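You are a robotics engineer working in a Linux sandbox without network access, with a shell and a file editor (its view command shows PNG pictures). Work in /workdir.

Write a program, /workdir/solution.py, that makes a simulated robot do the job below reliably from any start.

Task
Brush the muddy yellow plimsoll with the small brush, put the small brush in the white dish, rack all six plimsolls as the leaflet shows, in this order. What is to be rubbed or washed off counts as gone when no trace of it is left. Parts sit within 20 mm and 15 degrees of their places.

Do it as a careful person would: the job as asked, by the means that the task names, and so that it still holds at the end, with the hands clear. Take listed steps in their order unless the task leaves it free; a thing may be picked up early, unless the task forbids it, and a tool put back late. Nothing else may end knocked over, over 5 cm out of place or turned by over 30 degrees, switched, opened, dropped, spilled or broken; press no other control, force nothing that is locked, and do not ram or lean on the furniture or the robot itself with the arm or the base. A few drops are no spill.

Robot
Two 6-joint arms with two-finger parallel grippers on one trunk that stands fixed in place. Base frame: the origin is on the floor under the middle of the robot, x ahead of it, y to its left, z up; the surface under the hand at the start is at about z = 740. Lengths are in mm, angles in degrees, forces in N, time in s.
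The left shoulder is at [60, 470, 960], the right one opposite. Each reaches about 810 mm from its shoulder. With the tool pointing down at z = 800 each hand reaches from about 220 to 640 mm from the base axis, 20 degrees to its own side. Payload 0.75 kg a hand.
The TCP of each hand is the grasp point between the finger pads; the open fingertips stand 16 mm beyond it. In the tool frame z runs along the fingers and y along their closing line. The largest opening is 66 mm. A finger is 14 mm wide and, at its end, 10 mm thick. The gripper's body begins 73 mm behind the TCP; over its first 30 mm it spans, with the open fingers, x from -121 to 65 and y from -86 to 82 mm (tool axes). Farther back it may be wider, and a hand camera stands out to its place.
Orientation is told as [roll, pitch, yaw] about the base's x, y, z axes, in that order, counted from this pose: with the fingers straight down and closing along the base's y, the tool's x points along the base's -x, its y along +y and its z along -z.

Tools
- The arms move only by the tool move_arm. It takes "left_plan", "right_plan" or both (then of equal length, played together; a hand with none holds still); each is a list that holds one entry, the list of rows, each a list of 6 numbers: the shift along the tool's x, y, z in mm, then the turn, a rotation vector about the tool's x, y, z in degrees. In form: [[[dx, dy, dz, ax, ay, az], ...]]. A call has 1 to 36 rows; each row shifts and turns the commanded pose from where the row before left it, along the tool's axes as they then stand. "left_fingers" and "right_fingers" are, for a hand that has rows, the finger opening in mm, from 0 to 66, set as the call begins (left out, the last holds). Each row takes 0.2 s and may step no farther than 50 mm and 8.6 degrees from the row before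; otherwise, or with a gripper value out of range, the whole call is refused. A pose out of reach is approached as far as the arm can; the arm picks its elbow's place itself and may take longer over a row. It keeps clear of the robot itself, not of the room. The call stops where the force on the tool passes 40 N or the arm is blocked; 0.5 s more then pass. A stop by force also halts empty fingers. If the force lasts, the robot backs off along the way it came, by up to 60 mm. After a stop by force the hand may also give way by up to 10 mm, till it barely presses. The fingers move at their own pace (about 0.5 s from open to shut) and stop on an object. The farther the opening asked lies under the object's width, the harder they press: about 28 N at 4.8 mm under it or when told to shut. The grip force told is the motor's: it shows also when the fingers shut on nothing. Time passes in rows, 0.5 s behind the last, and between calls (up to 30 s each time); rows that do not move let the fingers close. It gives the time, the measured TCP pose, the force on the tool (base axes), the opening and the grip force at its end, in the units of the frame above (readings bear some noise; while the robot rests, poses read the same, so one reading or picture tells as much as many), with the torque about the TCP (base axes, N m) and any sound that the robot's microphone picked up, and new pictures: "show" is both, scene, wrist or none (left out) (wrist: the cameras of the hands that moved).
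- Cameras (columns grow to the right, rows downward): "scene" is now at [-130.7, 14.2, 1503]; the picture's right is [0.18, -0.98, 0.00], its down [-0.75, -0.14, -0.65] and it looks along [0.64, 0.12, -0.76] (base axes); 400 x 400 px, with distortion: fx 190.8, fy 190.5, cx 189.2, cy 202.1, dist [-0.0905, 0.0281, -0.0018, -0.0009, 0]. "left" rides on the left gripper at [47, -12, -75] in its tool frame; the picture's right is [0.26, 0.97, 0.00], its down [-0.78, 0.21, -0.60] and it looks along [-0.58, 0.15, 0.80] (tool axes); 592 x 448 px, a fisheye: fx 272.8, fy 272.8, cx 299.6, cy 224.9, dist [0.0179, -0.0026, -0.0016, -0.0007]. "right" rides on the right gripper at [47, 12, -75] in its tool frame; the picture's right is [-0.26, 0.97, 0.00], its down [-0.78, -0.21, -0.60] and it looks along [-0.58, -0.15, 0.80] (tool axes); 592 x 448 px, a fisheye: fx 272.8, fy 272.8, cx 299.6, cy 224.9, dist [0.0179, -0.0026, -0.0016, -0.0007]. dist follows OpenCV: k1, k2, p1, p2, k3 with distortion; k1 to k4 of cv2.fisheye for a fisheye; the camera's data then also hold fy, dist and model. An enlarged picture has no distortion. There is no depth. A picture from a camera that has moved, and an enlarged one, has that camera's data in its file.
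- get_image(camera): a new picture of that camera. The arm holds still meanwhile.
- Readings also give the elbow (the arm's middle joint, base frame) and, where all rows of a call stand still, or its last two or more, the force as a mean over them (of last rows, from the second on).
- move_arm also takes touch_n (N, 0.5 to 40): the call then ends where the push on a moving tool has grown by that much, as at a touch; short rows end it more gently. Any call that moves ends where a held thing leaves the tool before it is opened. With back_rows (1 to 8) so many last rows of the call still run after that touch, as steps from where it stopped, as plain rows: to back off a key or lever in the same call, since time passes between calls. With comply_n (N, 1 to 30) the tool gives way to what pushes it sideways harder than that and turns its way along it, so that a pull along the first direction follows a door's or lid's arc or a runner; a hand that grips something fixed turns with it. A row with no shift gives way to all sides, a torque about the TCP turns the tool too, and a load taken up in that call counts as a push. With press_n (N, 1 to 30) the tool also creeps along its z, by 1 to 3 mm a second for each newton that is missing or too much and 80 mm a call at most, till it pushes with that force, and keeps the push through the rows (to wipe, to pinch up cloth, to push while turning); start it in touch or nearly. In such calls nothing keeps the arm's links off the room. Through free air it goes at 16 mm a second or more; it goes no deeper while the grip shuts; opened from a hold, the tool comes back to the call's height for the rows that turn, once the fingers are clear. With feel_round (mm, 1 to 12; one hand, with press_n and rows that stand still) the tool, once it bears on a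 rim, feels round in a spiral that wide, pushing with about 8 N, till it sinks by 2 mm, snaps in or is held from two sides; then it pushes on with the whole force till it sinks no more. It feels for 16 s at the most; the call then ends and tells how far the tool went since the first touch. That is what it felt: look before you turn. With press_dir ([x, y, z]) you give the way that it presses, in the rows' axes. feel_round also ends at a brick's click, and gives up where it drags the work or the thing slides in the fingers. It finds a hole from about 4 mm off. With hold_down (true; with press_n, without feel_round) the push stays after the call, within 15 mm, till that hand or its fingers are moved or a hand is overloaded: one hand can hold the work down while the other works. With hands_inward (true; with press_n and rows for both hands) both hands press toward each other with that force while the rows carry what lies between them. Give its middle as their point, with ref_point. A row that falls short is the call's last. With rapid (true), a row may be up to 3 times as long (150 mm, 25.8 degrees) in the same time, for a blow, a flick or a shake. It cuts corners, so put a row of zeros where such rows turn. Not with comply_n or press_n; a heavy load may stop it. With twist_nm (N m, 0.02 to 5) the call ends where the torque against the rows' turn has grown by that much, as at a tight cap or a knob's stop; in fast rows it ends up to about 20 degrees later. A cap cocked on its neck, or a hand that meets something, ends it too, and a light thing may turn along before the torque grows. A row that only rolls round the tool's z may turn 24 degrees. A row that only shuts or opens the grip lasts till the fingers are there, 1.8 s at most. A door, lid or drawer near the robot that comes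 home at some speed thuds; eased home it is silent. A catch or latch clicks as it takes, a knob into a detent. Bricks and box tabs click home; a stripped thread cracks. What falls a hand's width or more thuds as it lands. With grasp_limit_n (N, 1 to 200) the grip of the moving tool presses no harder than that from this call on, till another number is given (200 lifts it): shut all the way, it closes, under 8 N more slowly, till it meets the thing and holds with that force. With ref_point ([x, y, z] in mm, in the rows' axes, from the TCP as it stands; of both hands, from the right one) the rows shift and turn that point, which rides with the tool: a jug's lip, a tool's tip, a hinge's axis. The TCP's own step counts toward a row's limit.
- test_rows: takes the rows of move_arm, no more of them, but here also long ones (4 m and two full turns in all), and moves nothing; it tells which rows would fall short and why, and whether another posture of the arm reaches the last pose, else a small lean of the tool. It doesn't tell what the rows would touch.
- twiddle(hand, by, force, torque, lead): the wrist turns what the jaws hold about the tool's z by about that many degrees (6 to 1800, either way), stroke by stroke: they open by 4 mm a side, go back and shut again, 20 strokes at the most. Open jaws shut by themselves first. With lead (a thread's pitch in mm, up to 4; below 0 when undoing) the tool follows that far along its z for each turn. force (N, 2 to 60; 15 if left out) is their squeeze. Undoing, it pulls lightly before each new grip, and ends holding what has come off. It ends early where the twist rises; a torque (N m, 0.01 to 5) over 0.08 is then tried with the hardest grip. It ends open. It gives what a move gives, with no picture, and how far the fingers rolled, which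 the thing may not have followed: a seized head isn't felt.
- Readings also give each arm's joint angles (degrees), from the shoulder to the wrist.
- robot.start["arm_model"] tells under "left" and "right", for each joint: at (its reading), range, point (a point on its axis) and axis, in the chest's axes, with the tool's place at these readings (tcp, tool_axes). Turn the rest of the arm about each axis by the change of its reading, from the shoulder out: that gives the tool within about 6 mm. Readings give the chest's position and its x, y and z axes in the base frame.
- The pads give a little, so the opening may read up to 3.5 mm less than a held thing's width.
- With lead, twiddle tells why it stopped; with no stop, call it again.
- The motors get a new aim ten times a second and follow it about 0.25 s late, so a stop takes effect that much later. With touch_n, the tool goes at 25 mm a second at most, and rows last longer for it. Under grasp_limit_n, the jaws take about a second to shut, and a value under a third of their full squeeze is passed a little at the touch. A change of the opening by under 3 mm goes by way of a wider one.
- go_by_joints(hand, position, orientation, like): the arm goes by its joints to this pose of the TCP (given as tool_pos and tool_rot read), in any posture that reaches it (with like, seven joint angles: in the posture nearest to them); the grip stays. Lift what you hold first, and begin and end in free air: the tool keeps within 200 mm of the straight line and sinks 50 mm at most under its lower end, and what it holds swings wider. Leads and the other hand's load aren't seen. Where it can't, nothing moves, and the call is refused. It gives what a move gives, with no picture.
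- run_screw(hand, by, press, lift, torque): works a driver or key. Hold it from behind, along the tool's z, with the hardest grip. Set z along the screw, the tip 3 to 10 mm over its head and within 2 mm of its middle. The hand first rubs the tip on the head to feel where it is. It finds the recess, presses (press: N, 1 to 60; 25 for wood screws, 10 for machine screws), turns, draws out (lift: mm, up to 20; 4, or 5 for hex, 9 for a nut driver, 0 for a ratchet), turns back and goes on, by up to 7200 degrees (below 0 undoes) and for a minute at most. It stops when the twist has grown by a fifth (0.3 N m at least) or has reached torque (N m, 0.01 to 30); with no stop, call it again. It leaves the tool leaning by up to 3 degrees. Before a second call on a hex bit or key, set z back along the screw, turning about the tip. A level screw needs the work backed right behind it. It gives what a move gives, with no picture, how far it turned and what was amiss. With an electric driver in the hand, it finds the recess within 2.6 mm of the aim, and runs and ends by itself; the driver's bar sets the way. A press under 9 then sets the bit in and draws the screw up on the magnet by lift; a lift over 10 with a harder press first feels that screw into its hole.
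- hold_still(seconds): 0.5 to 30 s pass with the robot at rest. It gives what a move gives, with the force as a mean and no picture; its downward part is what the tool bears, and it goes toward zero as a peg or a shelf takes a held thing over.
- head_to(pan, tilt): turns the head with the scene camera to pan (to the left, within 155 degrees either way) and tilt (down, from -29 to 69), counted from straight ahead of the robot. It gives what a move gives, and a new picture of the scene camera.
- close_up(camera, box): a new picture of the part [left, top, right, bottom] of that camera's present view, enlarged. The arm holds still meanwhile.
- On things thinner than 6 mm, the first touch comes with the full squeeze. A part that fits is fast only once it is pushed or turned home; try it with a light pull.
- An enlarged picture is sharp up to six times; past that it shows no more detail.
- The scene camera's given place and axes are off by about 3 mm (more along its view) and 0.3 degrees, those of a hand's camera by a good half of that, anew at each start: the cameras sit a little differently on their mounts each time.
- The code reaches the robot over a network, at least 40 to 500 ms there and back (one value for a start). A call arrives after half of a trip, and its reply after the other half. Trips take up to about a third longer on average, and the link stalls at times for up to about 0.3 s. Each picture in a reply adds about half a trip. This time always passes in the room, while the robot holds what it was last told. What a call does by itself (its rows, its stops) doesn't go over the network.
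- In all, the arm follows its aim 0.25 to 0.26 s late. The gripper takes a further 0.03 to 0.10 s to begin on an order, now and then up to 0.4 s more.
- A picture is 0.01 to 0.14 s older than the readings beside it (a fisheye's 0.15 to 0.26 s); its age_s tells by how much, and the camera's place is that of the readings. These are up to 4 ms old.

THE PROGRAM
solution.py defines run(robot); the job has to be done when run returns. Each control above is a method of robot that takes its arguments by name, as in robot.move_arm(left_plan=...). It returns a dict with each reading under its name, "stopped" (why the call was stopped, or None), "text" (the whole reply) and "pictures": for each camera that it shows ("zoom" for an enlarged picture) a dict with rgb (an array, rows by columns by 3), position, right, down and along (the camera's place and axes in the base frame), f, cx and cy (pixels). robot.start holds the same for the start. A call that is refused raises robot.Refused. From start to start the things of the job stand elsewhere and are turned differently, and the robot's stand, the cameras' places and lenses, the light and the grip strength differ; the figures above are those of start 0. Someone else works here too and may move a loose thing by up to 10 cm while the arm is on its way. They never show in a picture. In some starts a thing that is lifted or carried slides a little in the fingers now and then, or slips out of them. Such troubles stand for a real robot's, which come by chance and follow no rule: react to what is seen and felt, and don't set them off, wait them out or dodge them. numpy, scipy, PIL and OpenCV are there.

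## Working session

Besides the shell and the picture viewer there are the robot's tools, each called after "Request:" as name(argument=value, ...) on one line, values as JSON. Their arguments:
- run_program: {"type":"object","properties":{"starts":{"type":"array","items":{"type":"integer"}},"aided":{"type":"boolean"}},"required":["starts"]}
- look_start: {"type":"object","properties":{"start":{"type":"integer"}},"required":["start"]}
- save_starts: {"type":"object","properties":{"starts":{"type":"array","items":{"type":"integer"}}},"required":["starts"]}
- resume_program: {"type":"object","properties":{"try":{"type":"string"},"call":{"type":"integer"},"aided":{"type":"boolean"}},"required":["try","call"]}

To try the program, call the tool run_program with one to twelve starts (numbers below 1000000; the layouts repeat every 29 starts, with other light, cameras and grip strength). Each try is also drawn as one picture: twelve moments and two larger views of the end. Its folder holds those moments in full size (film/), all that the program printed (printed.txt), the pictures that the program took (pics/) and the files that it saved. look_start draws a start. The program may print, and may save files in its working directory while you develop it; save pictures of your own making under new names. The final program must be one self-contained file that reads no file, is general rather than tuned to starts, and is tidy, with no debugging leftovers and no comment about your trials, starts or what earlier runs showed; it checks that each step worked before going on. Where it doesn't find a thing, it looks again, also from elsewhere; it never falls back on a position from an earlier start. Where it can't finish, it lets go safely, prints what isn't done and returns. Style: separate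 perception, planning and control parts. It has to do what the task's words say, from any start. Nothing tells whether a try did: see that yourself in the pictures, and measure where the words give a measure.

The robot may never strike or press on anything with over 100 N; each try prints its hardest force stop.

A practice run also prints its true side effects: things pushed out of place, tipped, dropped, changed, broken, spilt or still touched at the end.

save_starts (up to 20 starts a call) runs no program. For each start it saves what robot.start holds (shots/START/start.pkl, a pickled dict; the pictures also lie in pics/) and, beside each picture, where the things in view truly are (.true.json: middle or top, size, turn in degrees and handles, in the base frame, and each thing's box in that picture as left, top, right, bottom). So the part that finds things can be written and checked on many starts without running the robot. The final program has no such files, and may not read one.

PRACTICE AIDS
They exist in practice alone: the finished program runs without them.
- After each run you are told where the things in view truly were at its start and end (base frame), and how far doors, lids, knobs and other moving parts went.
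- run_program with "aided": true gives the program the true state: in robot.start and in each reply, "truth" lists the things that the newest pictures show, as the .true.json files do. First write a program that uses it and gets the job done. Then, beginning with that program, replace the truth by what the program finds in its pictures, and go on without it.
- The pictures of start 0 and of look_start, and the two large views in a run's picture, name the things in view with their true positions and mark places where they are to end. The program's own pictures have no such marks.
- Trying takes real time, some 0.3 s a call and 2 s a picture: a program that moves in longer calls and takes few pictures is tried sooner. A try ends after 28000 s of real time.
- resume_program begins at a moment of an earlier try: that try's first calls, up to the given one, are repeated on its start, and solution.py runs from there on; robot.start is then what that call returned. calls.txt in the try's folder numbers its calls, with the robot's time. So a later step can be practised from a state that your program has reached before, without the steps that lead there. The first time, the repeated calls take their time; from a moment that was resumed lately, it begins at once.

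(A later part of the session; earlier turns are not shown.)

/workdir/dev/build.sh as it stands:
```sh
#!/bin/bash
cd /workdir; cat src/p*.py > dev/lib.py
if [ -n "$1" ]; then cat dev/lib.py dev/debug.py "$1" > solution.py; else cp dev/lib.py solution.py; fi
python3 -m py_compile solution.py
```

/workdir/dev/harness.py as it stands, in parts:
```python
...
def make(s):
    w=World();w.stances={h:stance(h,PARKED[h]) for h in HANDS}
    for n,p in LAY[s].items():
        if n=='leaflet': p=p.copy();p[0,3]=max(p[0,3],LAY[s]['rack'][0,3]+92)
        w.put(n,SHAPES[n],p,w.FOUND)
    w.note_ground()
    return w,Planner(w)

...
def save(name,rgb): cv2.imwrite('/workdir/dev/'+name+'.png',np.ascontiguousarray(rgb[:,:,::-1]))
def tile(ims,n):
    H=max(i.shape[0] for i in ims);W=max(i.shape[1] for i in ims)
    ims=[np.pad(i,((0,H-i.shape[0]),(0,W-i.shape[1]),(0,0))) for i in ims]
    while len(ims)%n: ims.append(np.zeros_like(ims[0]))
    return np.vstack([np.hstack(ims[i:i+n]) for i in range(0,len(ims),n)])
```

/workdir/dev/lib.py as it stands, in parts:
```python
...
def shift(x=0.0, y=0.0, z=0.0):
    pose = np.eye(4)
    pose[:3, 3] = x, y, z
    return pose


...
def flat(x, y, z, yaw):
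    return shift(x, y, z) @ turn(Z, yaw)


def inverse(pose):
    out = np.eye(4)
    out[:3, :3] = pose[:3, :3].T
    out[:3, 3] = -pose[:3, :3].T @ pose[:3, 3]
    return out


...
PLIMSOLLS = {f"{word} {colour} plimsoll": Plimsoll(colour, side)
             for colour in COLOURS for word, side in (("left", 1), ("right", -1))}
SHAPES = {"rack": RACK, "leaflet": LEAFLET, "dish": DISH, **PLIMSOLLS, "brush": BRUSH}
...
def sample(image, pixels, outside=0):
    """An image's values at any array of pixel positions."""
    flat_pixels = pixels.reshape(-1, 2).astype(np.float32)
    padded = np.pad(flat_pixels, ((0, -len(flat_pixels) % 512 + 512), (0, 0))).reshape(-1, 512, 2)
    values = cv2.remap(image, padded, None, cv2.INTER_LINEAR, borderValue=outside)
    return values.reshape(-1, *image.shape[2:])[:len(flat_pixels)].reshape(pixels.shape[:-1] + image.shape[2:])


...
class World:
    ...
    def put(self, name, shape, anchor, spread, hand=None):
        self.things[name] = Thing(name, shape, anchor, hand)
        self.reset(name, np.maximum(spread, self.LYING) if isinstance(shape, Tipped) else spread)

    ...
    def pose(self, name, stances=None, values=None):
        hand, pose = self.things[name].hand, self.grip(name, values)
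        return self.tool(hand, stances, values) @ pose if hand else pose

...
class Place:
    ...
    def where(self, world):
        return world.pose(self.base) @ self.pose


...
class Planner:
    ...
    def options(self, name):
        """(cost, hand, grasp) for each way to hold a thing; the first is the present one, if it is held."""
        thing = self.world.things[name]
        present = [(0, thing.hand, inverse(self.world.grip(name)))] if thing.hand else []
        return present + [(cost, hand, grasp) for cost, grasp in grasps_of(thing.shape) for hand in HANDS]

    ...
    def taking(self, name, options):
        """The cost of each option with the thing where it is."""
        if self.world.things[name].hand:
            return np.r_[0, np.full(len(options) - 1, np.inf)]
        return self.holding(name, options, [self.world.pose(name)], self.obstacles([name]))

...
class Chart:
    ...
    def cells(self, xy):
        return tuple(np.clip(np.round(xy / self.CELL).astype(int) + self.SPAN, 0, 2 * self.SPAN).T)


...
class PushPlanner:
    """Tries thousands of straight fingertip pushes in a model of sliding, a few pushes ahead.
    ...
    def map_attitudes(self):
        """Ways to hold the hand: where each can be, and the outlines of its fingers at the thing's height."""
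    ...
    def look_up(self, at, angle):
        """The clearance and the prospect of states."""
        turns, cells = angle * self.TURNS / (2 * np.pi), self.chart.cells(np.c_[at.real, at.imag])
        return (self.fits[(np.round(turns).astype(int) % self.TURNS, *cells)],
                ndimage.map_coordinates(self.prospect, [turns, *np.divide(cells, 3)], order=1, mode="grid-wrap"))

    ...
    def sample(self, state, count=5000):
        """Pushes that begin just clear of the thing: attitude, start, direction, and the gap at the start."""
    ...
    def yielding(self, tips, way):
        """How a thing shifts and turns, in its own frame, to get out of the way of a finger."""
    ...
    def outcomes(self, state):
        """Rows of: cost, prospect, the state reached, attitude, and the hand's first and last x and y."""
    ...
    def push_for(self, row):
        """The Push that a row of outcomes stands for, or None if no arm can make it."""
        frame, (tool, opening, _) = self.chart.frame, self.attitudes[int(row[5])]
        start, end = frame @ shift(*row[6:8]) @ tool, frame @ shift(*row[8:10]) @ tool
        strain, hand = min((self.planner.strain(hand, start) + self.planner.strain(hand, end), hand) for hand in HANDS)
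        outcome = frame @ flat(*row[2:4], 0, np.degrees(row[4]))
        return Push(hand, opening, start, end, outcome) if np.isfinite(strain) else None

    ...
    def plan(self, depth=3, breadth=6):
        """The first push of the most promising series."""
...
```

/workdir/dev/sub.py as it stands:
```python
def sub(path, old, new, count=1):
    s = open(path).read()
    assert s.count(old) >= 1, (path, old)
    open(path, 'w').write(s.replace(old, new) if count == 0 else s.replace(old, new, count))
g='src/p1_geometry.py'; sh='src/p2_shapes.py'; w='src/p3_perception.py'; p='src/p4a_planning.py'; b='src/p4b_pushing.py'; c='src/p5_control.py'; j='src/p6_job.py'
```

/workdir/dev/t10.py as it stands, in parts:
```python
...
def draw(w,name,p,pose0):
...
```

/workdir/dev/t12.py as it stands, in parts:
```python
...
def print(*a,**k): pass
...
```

View /workdir/runs/029_start49/film.png

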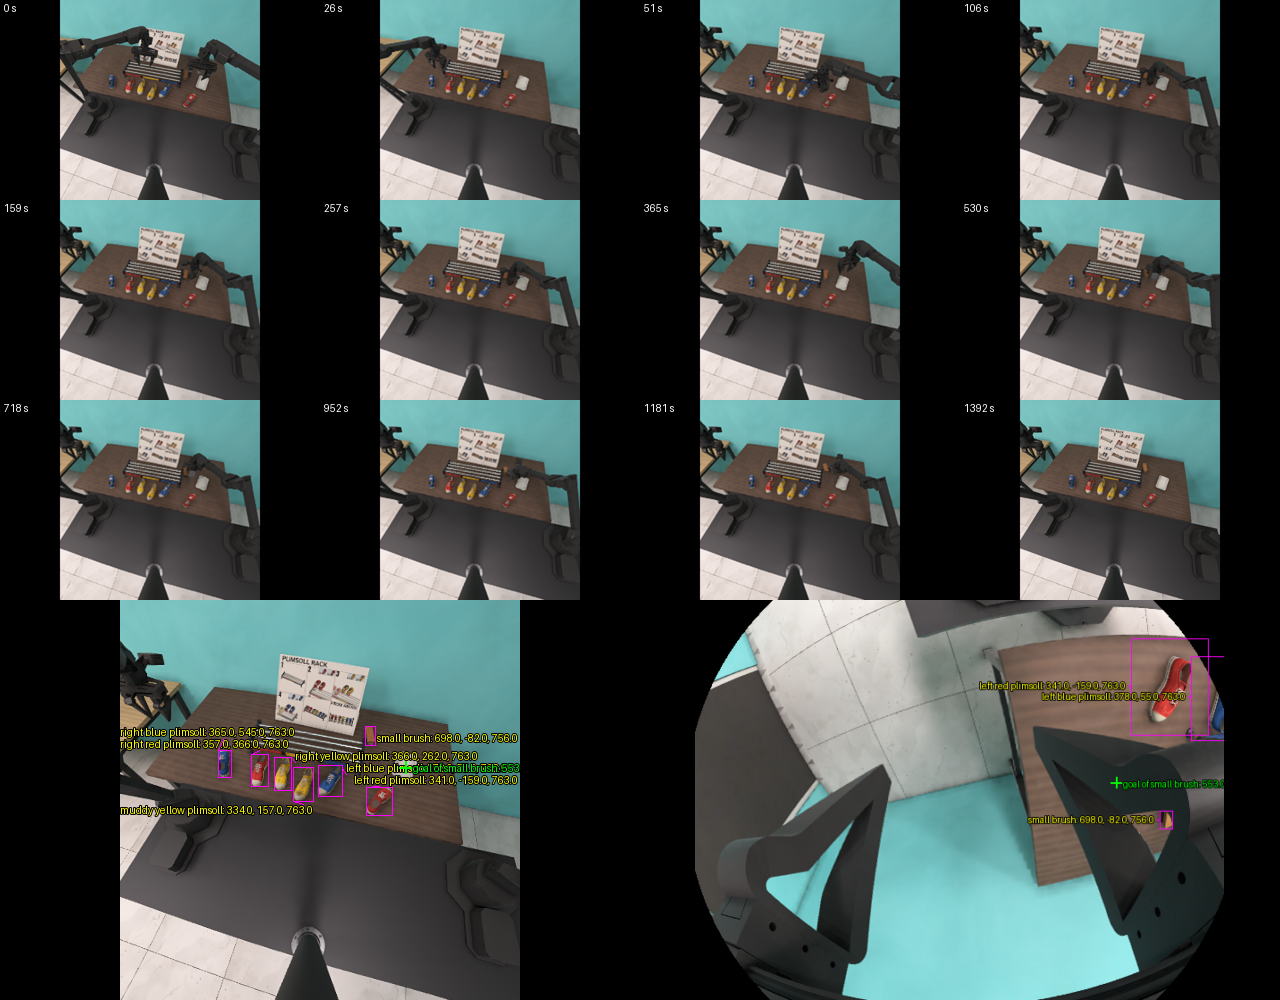

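```bash
cd /workdir; cat src/p4b_pushing.py
```

```text
# =============================================================================
# Planning: pushing a thing to where the fingers have room to take it
# =============================================================================

class Chart:
    """Distances to the obstacles on a lattice round a spot on the table, to try many positions at once."""

    CELL, SPAN, MARGIN, LEVELS, FAR, ARM = 2.0, 66, 110, 130, 14.0, 590.0

    def __init__(self, frame, parts):
        self.frame = frame
        across = np.arange(-self.SPAN - self.MARGIN, self.SPAN + self.MARGIN + 1, dtype=np.float32) * self.CELL
        axes = across, across, np.arange(self.LEVELS, dtype=np.float32) * self.CELL
        field = np.full([len(axis) for axis in axes], self.FAR, np.float32)
        for pose, solid in parts:
            corners = carry(inverse(frame) @ pose, solid.corners)
            cut = tuple(slice(*np.searchsorted(axis, (low - self.FAR, high + self.FAR)))
                        for axis, low, high in zip(axes, corners.min(0), corners.max(0)))
            x, y, z = np.ix_(*(axis[part] for axis, part in zip(axes, cut)))
            faces = (solid.faces @ inverse(pose) @ frame).astype(np.float32)
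            field[cut] = np.minimum(field[cut], reduce(np.maximum, (a * x + b * y + d + c * z for a, b, c, d in faces)))
        self.field = np.ascontiguousarray(np.moveaxis(field.clip(-self.FAR) * 4, 2, 0).round(), np.int8)
        self.from_above = np.minimum.accumulate(self.field[::-1])[::-1]
        self.stations = np.stack(np.meshgrid(*[across[self.MARGIN:-self.MARGIN]] * 2, [0], indexing="ij"), -1)[:, :, 0]

    def room(self, points, field, every=1):
        """The clearance of the points, when shifted to each station, or to every few."""
        x, y, z = np.round(points / self.CELL).astype(int).T
        inside = (np.maximum(abs(x), abs(y)) <= self.MARGIN) & (z < self.LEVELS)
        windows = sliding_window_view(field, self.stations.shape[:2], axis=(1, 2))[..., ::every, ::every]
        return windows[z[inside].clip(0), x[inside] + self.MARGIN, y[inside] + self.MARGIN].min(0) / np.float32(4)

    def spare_reach(self, tool, every=1):
        """By how much the nearer arm is long enough for a tool pose, when shifted to each station."""
        wrist = carry(raised(tool, HOVER / 2), (0, 0, -WRIST_TO_TCP))
        shoulders = carry(inverse(self.frame), [SHOULDER[hand][:3, 3] for hand in HANDS]) - wrist
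        x, y = self.stations[::every, :1, X], self.stations[:1, ::every, Y]
        return self.ARM - np.sqrt(np.minimum(*((x - a) ** 2 + (y - b) ** 2 + c ** 2 for a, b, c in shoulders)))

    def cells(self, xy):
        return tuple(np.clip(np.round(xy / self.CELL).astype(int) + self.SPAN, 0, 2 * self.SPAN).T)


@dataclass
class Push:
    """The tool comes down at `start` and goes straight to `end`; the thing should then be at `outcome`."""
    hand: str
    opening: float
    start: np.ndarray
    end: np.ndarray
    outcome: np.ndarray


class PushPlanner:
    """Tries thousands of straight fingertip pushes in a model of sliding, a few pushes ahead.

    A state is the thing's x, y and turn (radians) in the chart's frame; points of the plane are complex.
    """

    TURNS, STEP, STEPS, TOUCH_Z, FRICTION = 48, 3.0, 28, 31.0, 0.7
    LOST = 400.0

    def __init__(self, planner, name):
        world = planner.world
        self.planner, self.name, self.shape = planner, name, world.things[name].shape
        self.random = np.random.default_rng(len(planner.setbacks))
        frame = flat(*world.pose(name)[:2, 3], TABLE_Z, yaw_of(world.pose("rack")))
        self.chart = Chart(frame, planner.solids([name]))
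        self.state = np.array([0, 0, np.radians(yaw_of(inverse(frame) @ world.pose(name)))])
        self.sides = compass(24) @ (1, 1j)
        self.bounds = (self.shape.skin[:, :2] @ compass(24).T).max(0)
        self.gyration = 0.75 * self.bounds.max()
        self.map_attitudes()
        self.map_prospects(world.ground)

    def map_attitudes(self):
        """Ways to hold the hand: where each can be, and the outlines of its fingers at the thing's height."""
        self.attitudes, tips, rooms = [], [], []
        leans = [(X, 0)] + list(itertools.product((X, Y), (-45, -30, -15, 15, 30, 45)))
        for (axis, lean), yaw, opening, low in itertools.product(leans, (0, 90, 180, 270), (0, 20, 57), (6, 18)):
            tool = turn(axis, lean) @ turn(Z, yaw) @ POINTING_DOWN
            tool = raised(tool, low - carry(tool, finger_points(opening))[:, Z].min())
            points, fingers = carry(tool, hand_points(opening)), np.split(carry(tool, finger_points(opening)), 2)
            grazes = any(abs(finger[:, Z].min() - self.TOUCH_Z) < 7 for finger in fingers)
            within = self.chart.spare_reach(tool) > 0
            if within.any() and not grazes and carry(tool, BODY_SKIN)[:, Z].min() > 52:
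                self.attitudes.append((tool, opening, abs(lean) / 15))
                rooms.append([np.where(within, self.chart.room(points, field), 0)
                              for field in (self.chart.from_above, self.chart.field)])
                lows = [finger[finger[:, Z] < self.TOUCH_Z, :2] for finger in fingers]
                tips.append([low[np.argmax(low @ compass(8).T, 0)] @ (1, 1j) if len(low) else np.full(8, 1e4 + 0j)
                             for low in lows])
        self.tips, (self.room_above, self.room_beside) = np.array(tips), np.moveaxis(rooms, 1, 0)

    def map_prospects(self, ground):
        """For each state: the thing's clearance, and how far it would have to slide to be taken with ease."""
        chart, points = self.chart, hand_points(self.shape.width + PLAY)
        on_table = ground.distance(carry(chart.frame, chart.stations)) < 15
        on_table[[0, -1]] = on_table[:, [0, -1]] = False
        grasps, fits, prospects = grasps_of(self.shape, (0, -25, 25)), [], []
        for yaw in np.arange(self.TURNS) * 360 / self.TURNS:
            fits.append(np.where(on_table, chart.room(carry(turn(Z, yaw), self.shape.skin), chart.field), -chart.FAR))
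            prospect = self.LOST
            for cost, grasp in grasps:
                tool = turn(Z, yaw) @ grasp
                room, spare = chart.room(carry(tool, points), chart.from_above, 3), chart.spare_reach(tool, 3)
                effort = 3 * (cost + chart.FAR - room) + np.maximum(30 - spare, 0) / 3
                prospect = np.minimum(prospect, np.where((spare > 0) & (room > 4), effort, self.LOST))
            prospects.append(prospect)
        self.fits = np.array(fits)
        free = ndimage.maximum_filter(self.fits, (1, 3, 3))[:, ::3, ::3] > -1
        steps = (np.moveaxis(np.indices((3, 3, 3)), 0, -1) - 1) * (2 * np.pi * self.gyration / self.TURNS, 6, 6)
        prospect = np.array(prospects)
        for _ in range(40):
            prospect = ndimage.grey_erosion(np.where(free, prospect, self.LOST),
                                            structure=-np.linalg.norm(steps, axis=-1), mode="wrap")
        self.prospect = ndimage.gaussian_filter(np.minimum(prospect, ndimage.minimum_filter(prospect, 5) + 30), 0.8,
                                                mode="wrap")

    def look_up(self, at, angle):
        """The clearance and the prospect of states."""
        turns, cells = angle * self.TURNS / (2 * np.pi), self.chart.cells(np.c_[at.real, at.imag])
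        return (self.fits[(np.round(turns).astype(int) % self.TURNS, *cells)],
                ndimage.map_coordinates(self.prospect, [turns, *np.divide(cells, 3)], order=1, mode="grid-wrap"))

    def nearest(self, tips):
        """Of each row of points in the thing's frame, the one nearest to it: point, distance, outward normal."""
        heights = (tips[..., None] * self.sides.conj()).real - self.bounds
        rows, first = np.arange(len(tips)), heights.max(-1).argmin(-1)
        return tips[rows, first], heights[rows, first].max(-1), self.sides[heights[rows, first].argmax(-1)]

    def sample(self, state, count=5000):
        """Pushes that begin just clear of the thing: attitude, start, direction, and the gap at the start."""
        at, spin = state[X] + 1j * state[Y], np.exp(1j * state[2])
        around = (self.random.uniform(-1, 1, (100 * count, 2)) * (self.bounds[[0, 6]] + 55)) @ (1, 1j)
        start = np.round((at + spin * around) / self.chart.CELL) * self.chart.CELL
        attitude = self.random.integers(len(self.attitudes), size=len(start))
        room = self.room_above[(attitude, *self.chart.cells(np.c_[start.real, start.imag]))]
        keep = np.flatnonzero((room > 2) & (np.maximum(abs(start.real), abs(start.imag)) < 130))
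        keep = keep[np.argsort(self.random.random(len(keep)) * room[keep])][:12 * count]
        attitude, start = attitude[keep], start[keep]
        _, clear, outward = self.nearest((self.tips[attitude].reshape(-1, 16) + start[:, None] - at) / spin)
        bearing = np.angle(-outward * spin) + self.random.uniform(-0.9, 0.9, len(start))
        way = np.exp(1j * np.round(bearing / (np.pi / 8)) * np.pi / 8)
        keep = np.flatnonzero((clear > 2) & (clear < 9))[:count]
        return attitude[keep], start[keep], way[keep], clear[keep]

    def yielding(self, tips, way):
        """How a thing shifts and turns, in its own frame, to get out of the way of a finger."""
        point, clear, outward = self.nearest(tips)
        lever, inward = 1j * point, -outward
        force = (way - lever * (way * lever.conj()).real / (self.gyration ** 2 + abs(lever) ** 2)) / inward
        force = inward * (1 + 1j * np.clip(force.imag / np.maximum(force.real, 1e-3), -self.FRICTION, self.FRICTION))
        spin = (force * lever.conj()).real / self.gyration ** 2
        amount = np.maximum(-clear, 0) / np.maximum(((force + lever * spin) / inward).real, 0.4)
        return force * amount, spin * amount

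    def outcomes(self, state):
        """Rows of: cost, prospect, the state reached, attitude, and the hand's first and last x and y."""
        attitude, start, way, clear = self.sample(state)
        at, angle = np.full(len(start), state[X] + 1j * state[Y]), np.full(len(start), state[2])
        room = self.room_above[(attitude, *self.chart.cells(np.c_[start.real, start.imag]))]
        risk = np.array([cost for _, _, cost in self.attitudes])[attitude] + 2 * np.maximum(6 - clear, 0)
        least, alive, rows = np.minimum(self.look_up(at, angle)[0] - 1, 0.5), np.ones(len(start), bool), []
        for length in self.STEP * np.arange(1, self.STEPS + 1):
            hand = start + way * length
            for finger in (0, 1):
                spin = np.exp(1j * angle)
                moved, turned = self.yielding((self.tips[attitude, finger] + (hand - at)[:, None]) / spin[:, None],
                                              way / spin)
                at, angle = at + moved * spin, angle + turned
            room = np.minimum(room, self.room_beside[(attitude, *self.chart.cells(np.c_[hand.real, hand.imag]))])
            fits, prospect = self.look_up(at, angle)
            alive &= (room > 2) & (fits > least) & (np.maximum(abs(hand.real), abs(hand.imag)) < 130)
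            swing = abs(angle - state[2]) * self.gyration
            cost = 4 + risk + 2.5 * np.maximum(7 - room, 0) + length / 12 + swing / 6
            rows.append(np.c_[cost, prospect, at.real, at.imag, angle, attitude, start.real, start.imag,
                              hand.real, hand.imag][alive & (abs(at - state[X] - 1j * state[Y]) + swing > 10)])
        return np.vstack(rows)

    def push_for(self, row):
        """The Push that a row of outcomes stands for, or None if no arm can make it."""
        frame, (tool, opening, _) = self.chart.frame, self.attitudes[int(row[5])]
        start, end = frame @ shift(*row[6:8]) @ tool, frame @ shift(*row[8:10]) @ tool
        strain, hand = min((self.planner.strain(hand, start) + self.planner.strain(hand, end), hand) for hand in HANDS)
        outcome = frame @ flat(*row[2:4], 0, np.degrees(row[4]))
        return Push(hand, opening, start, end, outcome) if np.isfinite(strain) else None

    def verify(self, push, prospect):
        """A prospect, made worse if the arms can't in fact take the thing after that push."""
        planner, name, doubt = self.planner, self.name, 24
        if prospect < doubt:
            cost = planner.holding(name, planner.options(name), [push.outcome], planner.obstacles([name])).min()
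            return np.clip(4 * cost, prospect, doubt)
        return prospect

    def plan(self, depth=3, breadth=6):
        """The first push of the most promising series."""
        beam, best = [(0.0, self.state, None)], (np.inf, None)
        for _ in range(depth):
            ahead = []
            for spent, state, first in beam:
                rows, kept = self.outcomes(state), []
                for row in rows[np.argsort(rows[:, 0] / 3 + rows[:, 1])][:4000]:
                    differs = all(np.linalg.norm((row[2:5] - k) * (1, 1, self.gyration)) > 14 for k in kept)
                    push = self.push_for(row) if differs and len(kept) < breadth else None
                    if push:
                        kept.append(row[2:5])
                        ahead.append((spent + row[0], row[2:5], first or push, self.verify(push, row[1])))
            ahead.sort(key=lambda node: node[0] / 3 + node[3])
            if ahead and ahead[0][0] / 3 + ahead[0][3] < best[0]:
                best = ahead[0][0] / 3 + ahead[0][3], ahead[0][2]
            if not ahead or ahead[0][3] < 12:
                break
            beam = [node[:3] for node in ahead[:breadth]]
        return best[1]
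```

```bash
cd /workdir; cat dev/t10.py; cat dev/harness.py; grep -n "def finger_points" -B22 -A16 src/p1_geometry.py; grep -n "WRIST_TO_TCP" src/p1_geometry.py
```

```text
exec(open('/workdir/dev/harness.py').read())
def draw(w,name,p,pose0):
    S=1.6;c=pose0[:2,3]
    im=np.full((400,440,3),255,np.uint8)
    def px(q): return np.c_[220-(q[:,1]-c[1])*S,200-(q[:,0]-c[0])*S].astype(np.int32)
    for n in w.things:
        for q,so in w.solids([n]): cv2.polylines(im,[cv2.convexHull(px(carry(q,so.corners)))],True,(200,100,0) if n==name else (90,90,90),1)
    if p:
        for so in w.things[name].shape.solids: cv2.polylines(im,[cv2.convexHull(px(carry(p.outcome,so.corners)))],True,(0,160,0),1)
        for t,col in ((p.start,(0,0,255)),(p.end,(255,0,255))):
            for f in np.split(carry(t,finger_points(p.opening)),2):
                for h,th in ((31,2),(64,1)):
                    if (f[:,2]<740+h).sum()>2: cv2.polylines(im,[cv2.convexHull(px(f[f[:,2]<740+h]))],True,col,th)
    return im
ims=[]
for a in sys.argv[1:]:
    s=int(a.rstrip('ybm'))
    name={'y':'right yellow plimsoll','b':'right blue plimsoll','m':'left yellow plimsoll'}.get(a[-1],'brush')
    w,pl=make(s);pose0=w.pose(name)
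    for k in range(6):
        c=pl.taking(name,pl.options(name)).min()
        print(s,k,'taking',c)
        if c<3: break
        t0=time.time();pp=PushPlanner(pl,name);t1=time.time();p=pp.plan();print('  times',t1-t0,time.time()-t1,len(pp.attitudes))
        im=draw(w,name,p,pose0);cv2.putText(im,f'{a} {k} '+(f'{p.hand} o{p.opening} z{(p.start[:3,2]).round(2)}' if p else ''),(3,14),0,.45,(0,0,0));ims.append(im)
        if not p: break
        w.put(name,SHAPES[name],p.outcome,w.FOUND)
save('m',tile(ims,4))
import sys,time,pickle,json; sys.path.insert(0,'/workdir/dev')
exec(open('/workdir/dev/lib.py').read())
np.set_printoptions(precision=1,suppress=True,linewidth=190)
LAY=pickle.load(open('/workdir/dev/layouts.pkl','rb'))
def stance(hand,tool,opening=66):
    s=Stance.__new__(Stance);s.tool=tool;s.joints=joints_for(hand,tool);s.opening=opening;s.remainder=np.eye(4);return s
def make(s):
    w=World();w.stances={h:stance(h,PARKED[h]) for h in HANDS}
    for n,p in LAY[s].items():
        if n=='leaflet': p=p.copy();p[0,3]=max(p[0,3],LAY[s]['rack'][0,3]+92)
        w.put(n,SHAPES[n],p,w.FOUND)
    w.note_ground()
    return w,Planner(w)

import glob
def rundir(run, start=None):
    return sorted(glob.glob(f'/workdir/runs/{run:03d}_start{"*" if start is None else start}'))[0]
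def load(run, tag, start=None):
    st=pickle.load(open(f"{rundir(run,start)}/{tag if isinstance(tag,str) else 'obs%03d'%tag}.pkl",'rb'))
    def S(d):
        s=Stance.__new__(Stance);s.__dict__.update(d);return s
    w=World();w.values,w.spread,w.slots=st['values'],st['spread'],st['slots']
    w.things={n:Thing(n,SHAPES[n],a,h) for n,(a,h) in st['things'].items()}
    w.stances={h:S(d) for h,d in st['stances'].items()}
    v=None
    if 'view' in st:
        v=View.__new__(View);v.__dict__.update(st['view']);v.stances={h:S(d) for h,d in st['view_stances'].items()}
        v.rgb=cv2.imdecode(st['rgb'],1);v.covered=cv2.imdecode(st['covered'],0).astype(np.float32);v.tints=tints_of(v.rgb,w.table_colour(v))
    return w,v
def overlay(world, view, scale=2, names=None):
    im = cv2.resize(view.rgb, None, fx=scale, fy=scale)
    for name in names or world.things:
        local = world.seen_from(view, [name], world.values)[0]
        for tint, p, o, a in world.things[name].shape.edges(inverse(local)[:3, 3]):
            q = carry(local, p)
            for uv in view.pixels(q[unit(q)[:, 2] > 0.2]):
                cv2.circle(im, tuple(np.clip(np.round((uv + .5) * scale - .5), -999, 9999).astype(int)), 1, (0, 255, 0), -1)
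    return im
def save(name,rgb): cv2.imwrite('/workdir/dev/'+name+'.png',np.ascontiguousarray(rgb[:,:,::-1]))
def tile(ims,n):
    H=max(i.shape[0] for i in ims);W=max(i.shape[1] for i in ims)
    ims=[np.pad(i,((0,H-i.shape[0]),(0,W-i.shape[1]),(0,0))) for i in ims]
    while len(ims)%n: ims.append(np.zeros_like(ims[0]))
    return np.vstack([np.hstack(ims[i:i+n]) for i in range(0,len(ims),n)])
198-                                    np.arccos(np.clip(rest[Z, Z], -1, 1)),
199-                                    np.arctan2(rest[Z, Y], -rest[Z, X])])
200-    m = MIRROR[hand]
201-    return np.array([m * swing, upper - ELBOW_OFFSET, bend + ELBOW_OFFSET, m * roll, pitch, m * spin])
202-
203-
204-FINGER_CORNERS = np.array([(x, y, z) for x, z, thick in (
205-    (10, 16, 6), (-4, 16, 6), (28, -42, 25), (30, -70, 27), (-26, -52, 23), (-24, -70, 27))
206-    for y in (0, thick)], float)
207-FINGERS = {side: Solid(FINGER_CORNERS * (1, side, 1)) for side in (1, -1)}
208-HAND_BODY = (box((-40, 32), (-86, 86), (-125, -70)), box((-121, -30), (-26, 26), (-125, -66)),
209-             box((30, 66), (-26, 26), (-110, -68)), box((-35, 35), (-35, 35), (-235, -125)))
210-ARM_LINK = box((-40, 40), (-40, 40), (-30, 330))
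211-STAND = box((-300, 180), (-800, 800), (0, 840))     # the robot keeps its hands out of this
212-FINGER_SKIN = {side: solid.skin(7) for side, solid in FINGERS.items()}
213-BODY_SKIN = np.vstack([solid.skin(22) for solid in HAND_BODY])
214-
215-
216-def finger_solids(tool, opening):
217-    return [(tool @ shift(y=side * opening / 2), solid) for side, solid in FINGERS.items()]
218-
219-
220:def finger_points(opening):
221-    return np.vstack([skin + (0, side * opening / 2, 0) for side, skin in FINGER_SKIN.items()])
222-
223-
168:UPPER_ARM, FOREARM, WRIST_TO_TCP, ELBOW_OFFSET = 305.8, 300.0, 199.8, 11.23
179:    return upper, fore, wrist @ turn(Z, m * joints[5]) @ shift(z=WRIST_TO_TCP)
188:    wrist = tool[:3, 3] - tool[:3, Z] * WRIST_TO_TCP - SHOULDER[hand][:3, 3]
```

```bash
cd /workdir; export OMP_NUM_THREADS=1; cat > dev/t35.py <<'E'
exec(open('/workdir/dev/harness.py').read())
src=open('/workdir/dev/t10.py').read()
exec(src[src.index('def draw'):src.index('ims=[]')])
ims=[]
for a in sys.argv[1:]:
    s=int(a.rstrip('ybm'))
    name={'y':'right yellow plimsoll','b':'right blue plimsoll','m':'left yellow plimsoll'}.get(a[-1],'brush')
    w,pl=make(s);p=w.pose(name)
    im=draw(w,name,None,p);cv2.putText(im,f'{a} {p[0,3]:.0f},{p[1,3]:.0f} rel {(inverse(w.pose("rack"))@p)[:2,3].round()}',(3,14),0,.45,(0,0,0));ims.append(im)
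save('m',tile([cv2.resize(i,None,fx=.8,fy=.8,interpolation=cv2.INTER_AREA) for i in ims],5))
E
python3 - <<'E'
exec(open('/workdir/dev/harness.py').read())
for s in range(29):
    w,pl=make(s)
    bad=[(n,round(pl.taking(n,pl.options(n)).min(),1)) for n in ['brush',*PLIMSOLLS]]
    print(s,[b for b in bad if b[1]>=4])
E
```

```text
0 [('brush', np.float64(inf))]
1 []
2 []
3 [('brush', np.float64(inf))]
4 []
5 [('brush', np.float64(4.4)), ('right yellow plimsoll', np.float64(inf))]
6 [('brush', np.float64(inf))]
7 [('brush', np.float64(6.2))]
8 [('brush', np.float64(inf))]
9 []
10 [('brush', np.float64(inf))]
11 [('brush', np.float64(4.6))]
12 []
13 [('brush', np.float64(inf))]
14 []
15 []
16 [('brush', np.float64(inf))]
17 [('brush', np.float64(8.3))]
18 [('brush', np.float64(inf))]
19 [('brush', np.float64(4.4))]
20 [('brush', np.float64(inf))]
21 []
22 []
23 []
24 [('brush', np.float64(inf))]
25 [('brush', np.float64(inf))]
26 []
27 []
28 [('brush', np.float64(inf))]
```

```bash
cd /workdir; export OMP_NUM_THREADS=1; python3 dev/t35.py 0 3 5y 6 7 8 10 13 16 17 18 20 24 25 28
```

```text
(no output)
```

View /workdir/dev/m.png

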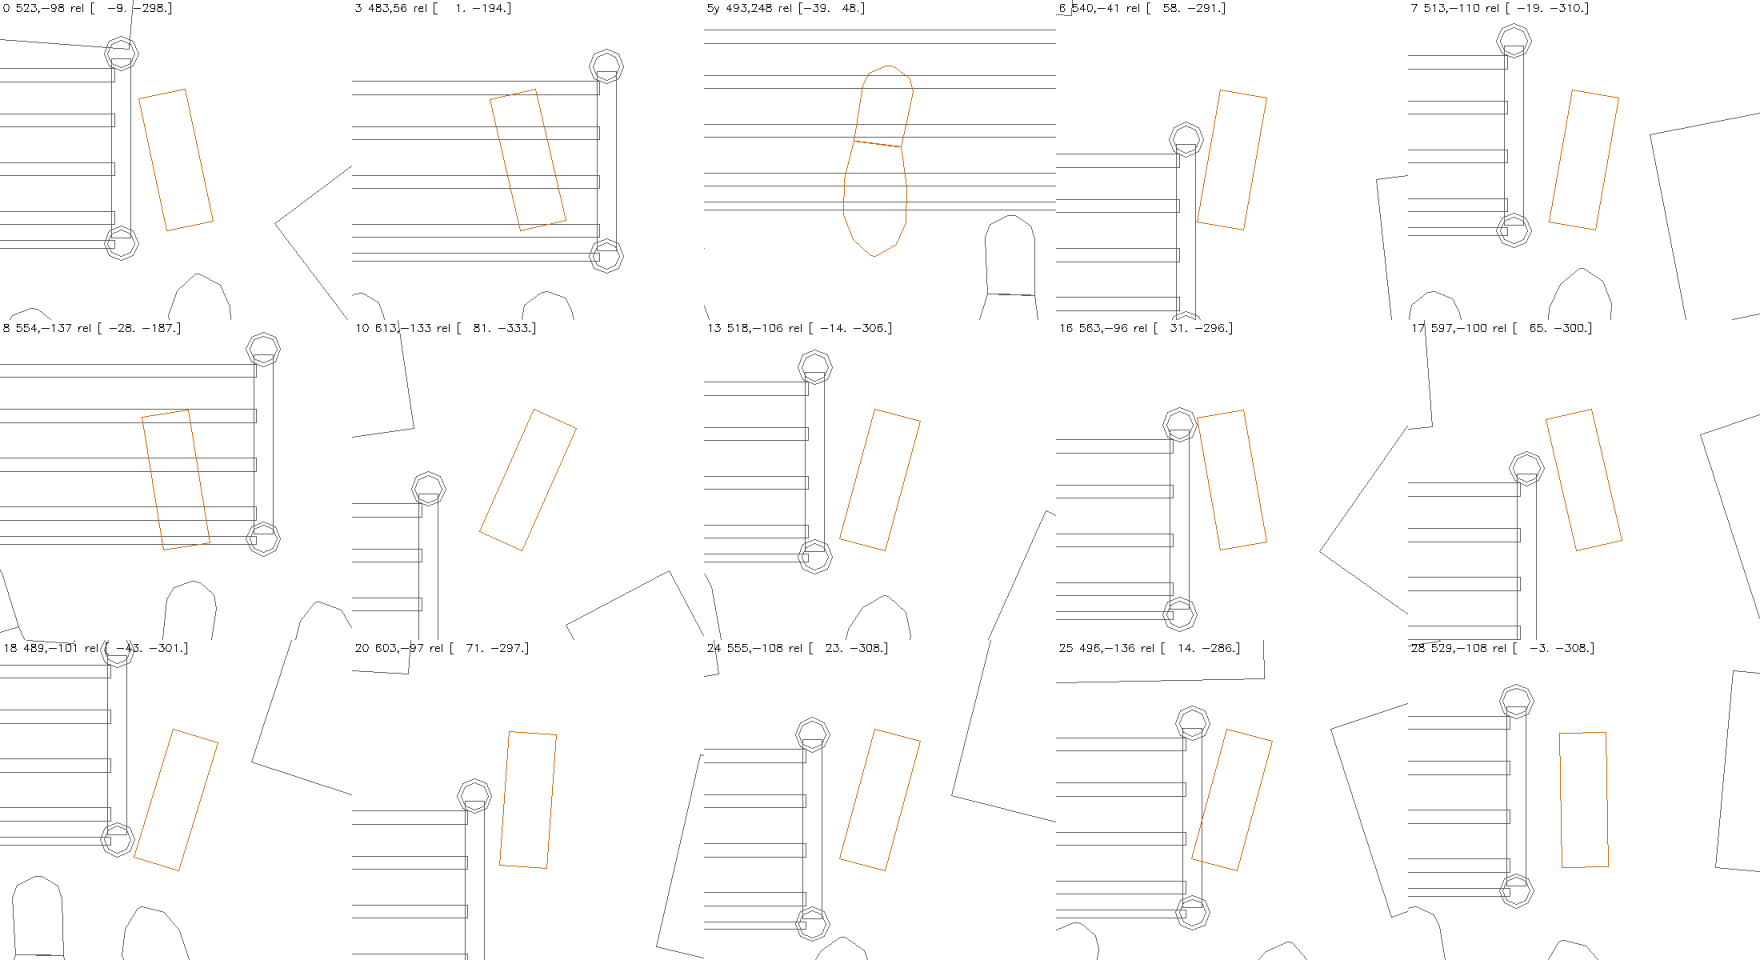

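```bash
cd /workdir; export OMP_NUM_THREADS=1; cat > /tmp/ed.py <<'E'
exec(open('dev/sub.py').read())
sub(b,'''    LOST = 400.0
''','''    WAYS = np.array([1, 1j, -1, -1j])
    ERRORS = np.array([0, 4j, -4j])     # of the fingers' place, to either side of their way
    LOST = 500.0
''')
sub(b,'''        self.map_attitudes()
        self.map_prospects(world.ground)
''','''        self.map_attitudes()
        self.map_access()
        self.map_prospects(world.ground)
''')
sub(b,'''    def map_prospects(self, ground):''','''    def map_access(self):
        """For each of the four ways: the stations that a fingertip can push that way."""
        self.access = np.zeros((4, *self.room_above.shape[1:]), bool)
        for tips, room in zip(self.tips, self.room_above):
            for k in range(4):
                runs = ndimage.minimum_filter1d(room, 7, axis=k % 2) > 3.5
                for tip in tips[:, 2 * k] / self.chart.CELL:
                    self.access[k] |= ndimage.shift(runs, (tip.real, tip.imag), order=0)
        self.access = ndimage.maximum_filter(self.access, (1, 5, 5))

    def pushable(self, point, way):
        """The stations, one in three, at which a point beside them can be pushed about that way."""
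        access = self.access[(self.WAYS / way).real > 0.64].any(0)
        return ndimage.shift(access, np.divide((-point.real, -point.imag), self.chart.CELL), order=0)[::3, ::3]

    def moves(self):
        """(axis, sense, cost at each state) of a step of the thing: dear where no finger could cause it."""
        spins = np.exp(2j * np.pi * np.arange(self.TURNS) / self.TURNS)
        length, width = self.bounds[[0, 6]]
        for way, axis, sense in zip(self.WAYS, (1, 2, 1, 2), (1, 1, -1, -1)):
            depths = [1 / ((-way / spin * self.sides.conj()).real / self.bounds).max() for spin in spins]
            yield axis, sense, np.where([self.pushable(-way * depth, way) for depth in depths], 5, 30)
        for sense in (1, -1):
            able = [self.pushable(spin * (0.7 * length - 1j * sense * width), 1j * sense * spin) for spin in spins]
            able = np.logical_or(able, np.roll(able, self.TURNS // 2, 0))
            yield 0, sense, np.where(able, 1, 6) * 1.6 * np.pi * self.gyration / self.TURNS

    def map_prospects(self, ground):''')
sub(b,'''        steps = (np.moveaxis(np.indices((3, 3, 3)), 0, -1) - 1) * (2 * np.pi * self.gyration / self.TURNS, 6, 6)
        prospect = np.array(prospects)
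        for _ in range(40):
            prospect = ndimage.grey_erosion(np.where(free, prospect, self.LOST),
                                            structure=-np.linalg.norm(steps, axis=-1), mode="wrap")
''','''        prospect = np.where(free, prospects, self.LOST)
        for axis, sense, cost in list(self.moves()) * 50:
            prospect = np.where(free, np.minimum(prospect, np.roll(prospect, -sense, axis) + cost), self.LOST)
''')
s=open(b).read()
i=s.index('    def outcomes(self, state):'); k=s.index('    def push_for(')
s=s[:i]+'''    def outcomes(self, state):
        """Rows of: cost, prospect, the state reached, attitude, and the hand's first and last x and y.

        Each push is also tried with the fingers a little off, and its prospect is the mean of those tries.
        """
        attitude, start, way, clear = self.sample(state)
        origin, shape = state[X] + 1j * state[Y], (len(start), len(self.ERRORS))
        at, angle = np.full(shape, origin), np.full(shape, state[2])
        fits, prospect = self.look_up(at, angle)
        room = self.room_above[(attitude, *self.chart.cells(start))]
        risk = np.array([cost for _, _, cost in self.attitudes])[attitude] + 2 * np.maximum(6 - clear, 0)
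        least, rows = min(fits.min(initial=2) - 1, 0.5), []
        for length in self.STEP * np.arange(1, self.STEPS + 1):
            hand = start + way * length
            for finger in (0, 1):
                spin, off = np.exp(1j * angle), hand[:, None] + way[:, None] * self.ERRORS - at
                moved, turned = self.yielding((self.tips[attitude, finger, None] + off[..., None]) / spin[..., None],
                                              way[:, None] / spin)
                at, angle = at + moved * spin, angle + turned
            room = np.minimum(room, self.room_beside[(attitude, *self.chart.cells(hand))])
            fits, ahead = self.look_up(at, angle)
            prospect = np.where(fits > least, ahead, prospect)
            swing = abs(angle[:, 0] - state[2]) * self.gyration
            cost = 4 + risk + 2.5 * np.maximum(7 - room, 0) + length / 12 + swing / 6
            alive = (room > 2) & (fits[:, 0] > least) & (np.maximum(abs(hand.real), abs(hand.imag)) < 130)
            rows.append(np.c_[cost, prospect.mean(1), at.real[:, 0], at.imag[:, 0], angle[:, 0], attitude, start.real,
                              start.imag, hand.real, hand.imag][alive & (abs(at[:, 0] - origin) + swing > 10)])
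            attitude, start, way, at, angle, room, risk, prospect = (
                values[alive] for values in (attitude, start, way, at, angle, room, risk, prospect))
        return np.vstack(rows)

'''+s[k:]
open(b,'w').write(s)
sub(b,'''    def cells(self, xy):
        return tuple(np.clip(np.round(xy / self.CELL).astype(int) + self.SPAN, 0, 2 * self.SPAN).T)''','''    def cells(self, at):
        return tuple(np.clip(np.round(part / self.CELL).astype(int) + self.SPAN, 0, 2 * self.SPAN)
                     for part in (at.real, at.imag))''')
sub(b,'self.chart.cells(np.c_[at.real, at.imag])','self.chart.cells(at)')
sub(b,'self.chart.cells(np.c_[start.real, start.imag])','self.chart.cells(start)')
sub(b,'''        rows, first = np.arange(len(tips)), heights.max(-1).argmin(-1)
        return tips[rows, first], heights[rows, first].max(-1), self.sides[heights[rows, first].argmax(-1)]''','''        first = (*np.indices(tips.shape[:-1]), heights.max(-1).argmin(-1))
        return tips[first], heights[first].max(-1), self.sides[heights[first].argmax(-1)]''')
sub(b,'count=5000','count=3000')
E
python3 /tmp/ed.py; ./dev/build.sh dev/e0.py
cat > dev/t36.py <<'E'
# closed loop with noise
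exec(open('/workdir/dev/harness.py').read())
src=open('/workdir/dev/t10.py').read()
exec(src[src.index('def draw'):src.index('ims=[]')])
def execute(pp,p,rng,sd):
    fr=pp.chart.frame; back=inverse(fr); s,e=back@p.start,back@p.end
    k=[i for i,(t,o,_) in enumerate(pp.attitudes) if o==p.opening and abs(t[2,3]-s[2,3])<.1 and abs(t[:3,:3]-s[:3,:3]).max()<1e-3][0]
    a=s[0,3]+1j*s[1,3];bb=e[0,3]+1j*e[1,3];err=(rng.normal(size=2)@(1,1j))*sd
    way=np.array([(bb-a)/abs(bb-a)]);at=np.array([0j]);an=pp.state[2:3].copy()
    pp.FRICTION=rng.uniform(.4,1.);pp.gyration*=rng.uniform(.85,1.1);least=min(pp.look_up(at,an)[0][0]-2,-1)
    for h in np.linspace(a,bb,int(abs(bb-a)))+err:
        at0,an0=at,an
        for f in (0,1):
            sp=np.exp(1j*an);m,t=pp.yielding((pp.tips[k,f][None]+(h-at)[:,None])/sp[:,None],way/sp);at=at+m*sp;an=an+t
        if pp.look_up(at,an)[0][0]<least: at,an=at0,an0;print('    jam');break
    return fr@flat(at[0].real,at[0].imag,0,np.degrees(an[0]))
ims=[];rng=np.random.default_rng(int(sys.argv[2]))
for a in sys.argv[3:]:
    s=int(a.rstrip('ybm'))
    name={'y':'right yellow plimsoll','b':'right blue plimsoll','m':'left yellow plimsoll'}.get(a[-1],'brush')
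    w,pl=make(s);pose0=w.pose(name)
    for k in range(10):
        c=pl.taking(name,pl.options(name)).min()
        if c<5: break
        t0=time.time();pp=PushPlanner(pl,name);t1=time.time();p=pp.plan()
        print(f'  {a} {k} prospect {pp.look_up(np.array([0j]),pp.state[2:])[1][0]:.0f} times {t1-t0:.0f} {time.time()-t1:.0f}',flush=True)
        im=draw(w,name,p,pose0);cv2.putText(im,f'{a} {k} '+(f'{p.hand} o{p.opening} z{(p.start[:3,2]).round(2)}' if p else ''),(3,14),0,.45,(0,0,0));ims.append(cv2.resize(im,None,fx=.7,fy=.7,interpolation=cv2.INTER_AREA))
        if not p: break
        w.put(name,SHAPES[name],execute(pp,p,rng,2.5),w.FOUND)
    print(a,'pushes',k,'taking',round(c,1),flush=True)
save(sys.argv[1],tile(ims,6))
E
(python3 dev/t36.py m 0 20 3 > /tmp/a.log 2>&1 &  python3 dev/t36.py m2 0 8 > /tmp/b.log 2>&1; wait); cat /tmp/a.log /tmp/b.log
```

```text
  20 0 prospect 34 times 9 4
20 pushes 1 taking 1.6
  3 0 prospect 284 times 7 7
  3 1 prospect 73 times 5 13
  3 2 prospect 73 times 9 12
  3 3 prospect 73 times 8 13
  3 4 prospect 60 times 11 20
  3 5 prospect 68 times 9 13
  3 6 prospect 28 times 11 31
3 pushes 7 taking 1.8
  8 0 prospect 152 times 9 4
  8 1 prospect 152 times 6 0
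8 pushes 1 taking inf
```

```bash
cd /workdir; python3 -c "
import cv2,numpy as np
a,b=cv2.imread('dev/m.png'),cv2.imread('dev/m2.png');cv2.imwrite('dev/m.png',np.vstack([a,b]))"
```

```text
(no output)
```

View /workdir/dev/m.png

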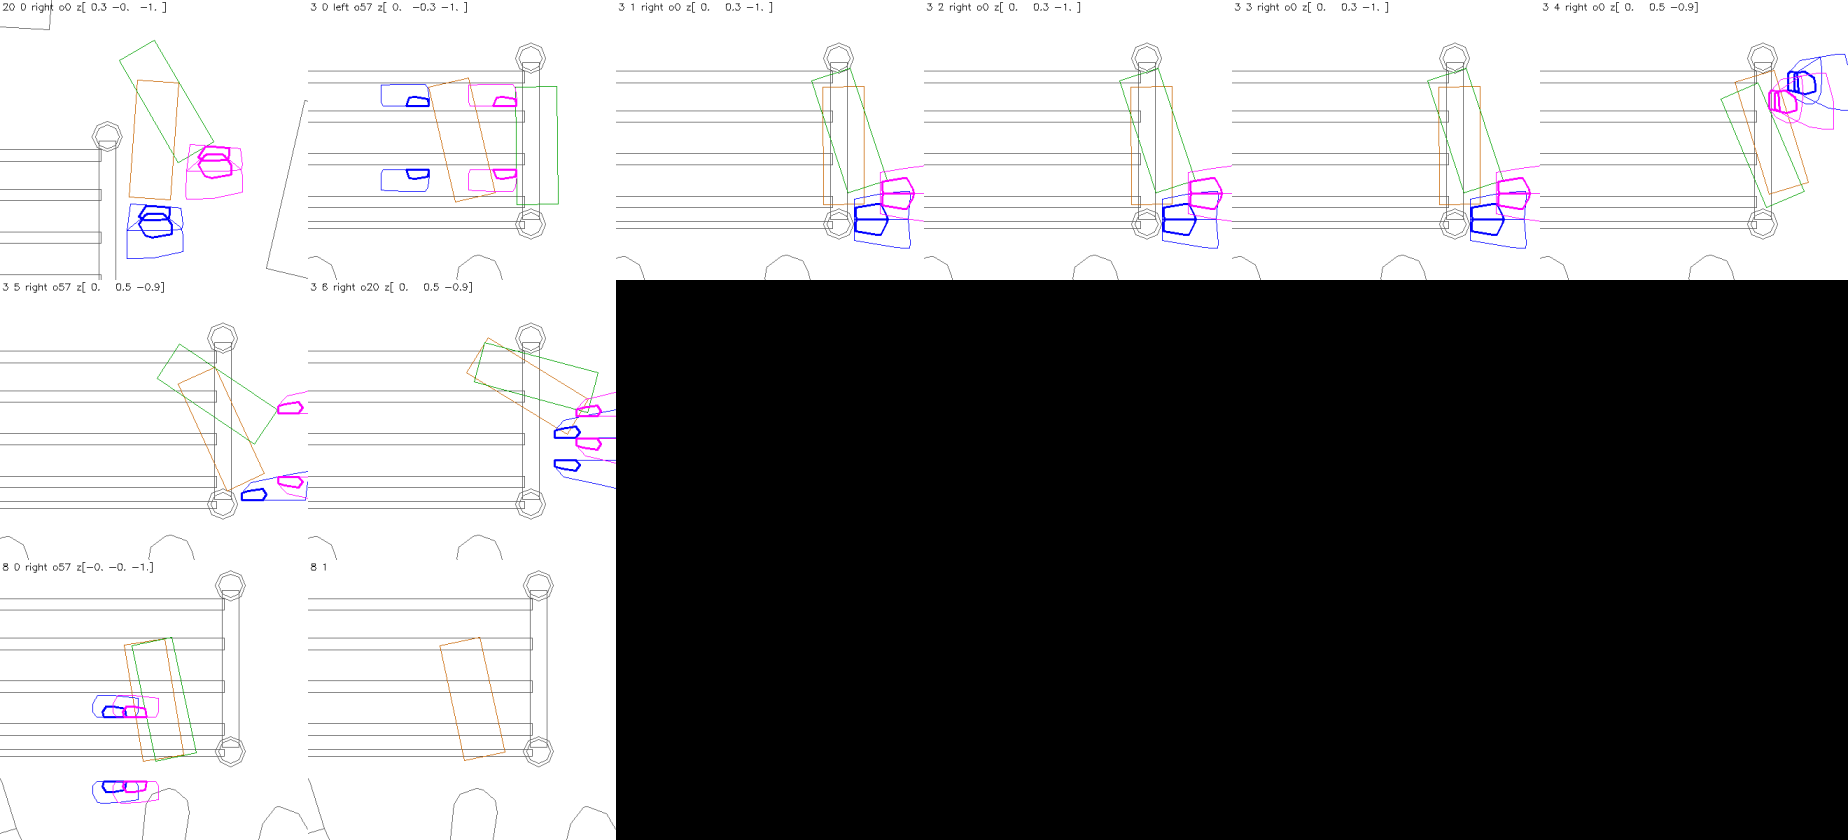

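```bash
cd /workdir; grep -hE "^PUSH" runs/025*/printed.txt runs/02[34]*/printed.txt | cut -c1-150 | head -40
```

```text
PUSH right open 57 [ 511.3 -111.2  770.4] -> [ 511.5 -156.2  770.4] axis [-0.   0.3 -1. ] from (523,-101,0 y12 t0) expect (526,-142,0 y21 t0) [3s]
PUSHED to (531,-139,0 y27 t0)
PUSH right open 0 [466.9 -28.5 776. ] -> [526.6 -87.5 776. ] axis [-0.   0.3 -1. ] from (535,-38,0 y170 t0) expect (579,-51,0 y-149 t0) [1s]
PUSH right open 0 [ 443.6 -106.1  774. ] -> [ 494.6 -157.   774. ] axis [ 0. -0. -1.] from (512,-114,0 y-10 t0) expect (555,-131,0 y22 t0) [5s]
PUSHED to (532,-117,-0 y-4 t0)
PUSH right open 20 [ 460.  -101.2  765.6] -> [ 537.7 -133.2  765.6] axis [-0.   0.3 -1. ] from (532,-117,0 y-4 t0) expect (592,-118,0 y34 t0) [2s]
PUSHED to (598,-129,-0 y2 t0)
PUSH right open 57 [570.  -92.  776.9] -> [ 570.  -161.   776.9] axis [-0.   0.5 -0.9] from (610,-132,0 y-24 t0) expect (615,-192,0 y-9 t0) [4s]
PUSHED to (612,-182,-0 y-176 t0)
PUSH right open 57 [ 542.8 -108.4  770.4] -> [ 502.5 -148.7  770.4] axis [ 0.   0.3 -1. ] from (511,-98,0 y-15 t0) expect (475,-134,0 y-15 t0) [4s]
PUSHED to (491,-136,-0 y-6 t0)
PUSH right open 57 [ 527.8 -106.   770.4] -> [ 579.1 -156.6  770.4] axis [-0.   0.3 -1. ] from (562,-94,0 y-170 t0) expect (610,-135,0 y-155 t0) [4s]
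PUSHED to (591,-142,0 y-164 t0)
PUSH right open 57 [ 557.3 -113.4  770.4] -> [ 557.4 -158.4  770.4] axis [-0.   0.3 -1. ] from (593,-103,0 y-167 t0) expect (596,-132,0 y-143 t0) [4s]
PUSHED to (599,-124,-0 y-142 t0)
PUSH right open 0 [525.9 -91.1 775. ] -> [ 505.1 -140.9  775. ] axis [ 0.   0.3 -1. ] from (488,-109,0 y-17 t0) expect (469,-139,0 y-48 t0) [5s]
PUSHED to (465,-141,-0 y128 t0)
PUSH right open 0 [439.8 -85.7 774.9] -> [ 473.6 -119.7  774.9] axis [ 0.   0.5 -0.9] from (502,-82,0 y-2 t0) expect (530,-92,0 y21 t0) [27s]
PUSHED to (534,-91,0 y2 t0)
PUSH right open 57 [ 464.2 -137.2  764. ] -> [ 493.9 -166.9  764. ] axis [ 0.3 -0.  -1. ] from (534,-91,0 y2 t0) expect (547,-96,0 y20 t0) [30s]
PUSHED to (549,-91,-0 y9 t0)
PUSH right open 57 [ 615.2 -125.4  776.9] -> [ 531.2 -125.3  776.9] axis [ 0.5 -0.  -0.9] from (549,-91,0 y9 t0) expect (467,-90,0 y8 t0) [17s]
PUSHED to (474,-113,-0 y19 t0)
```

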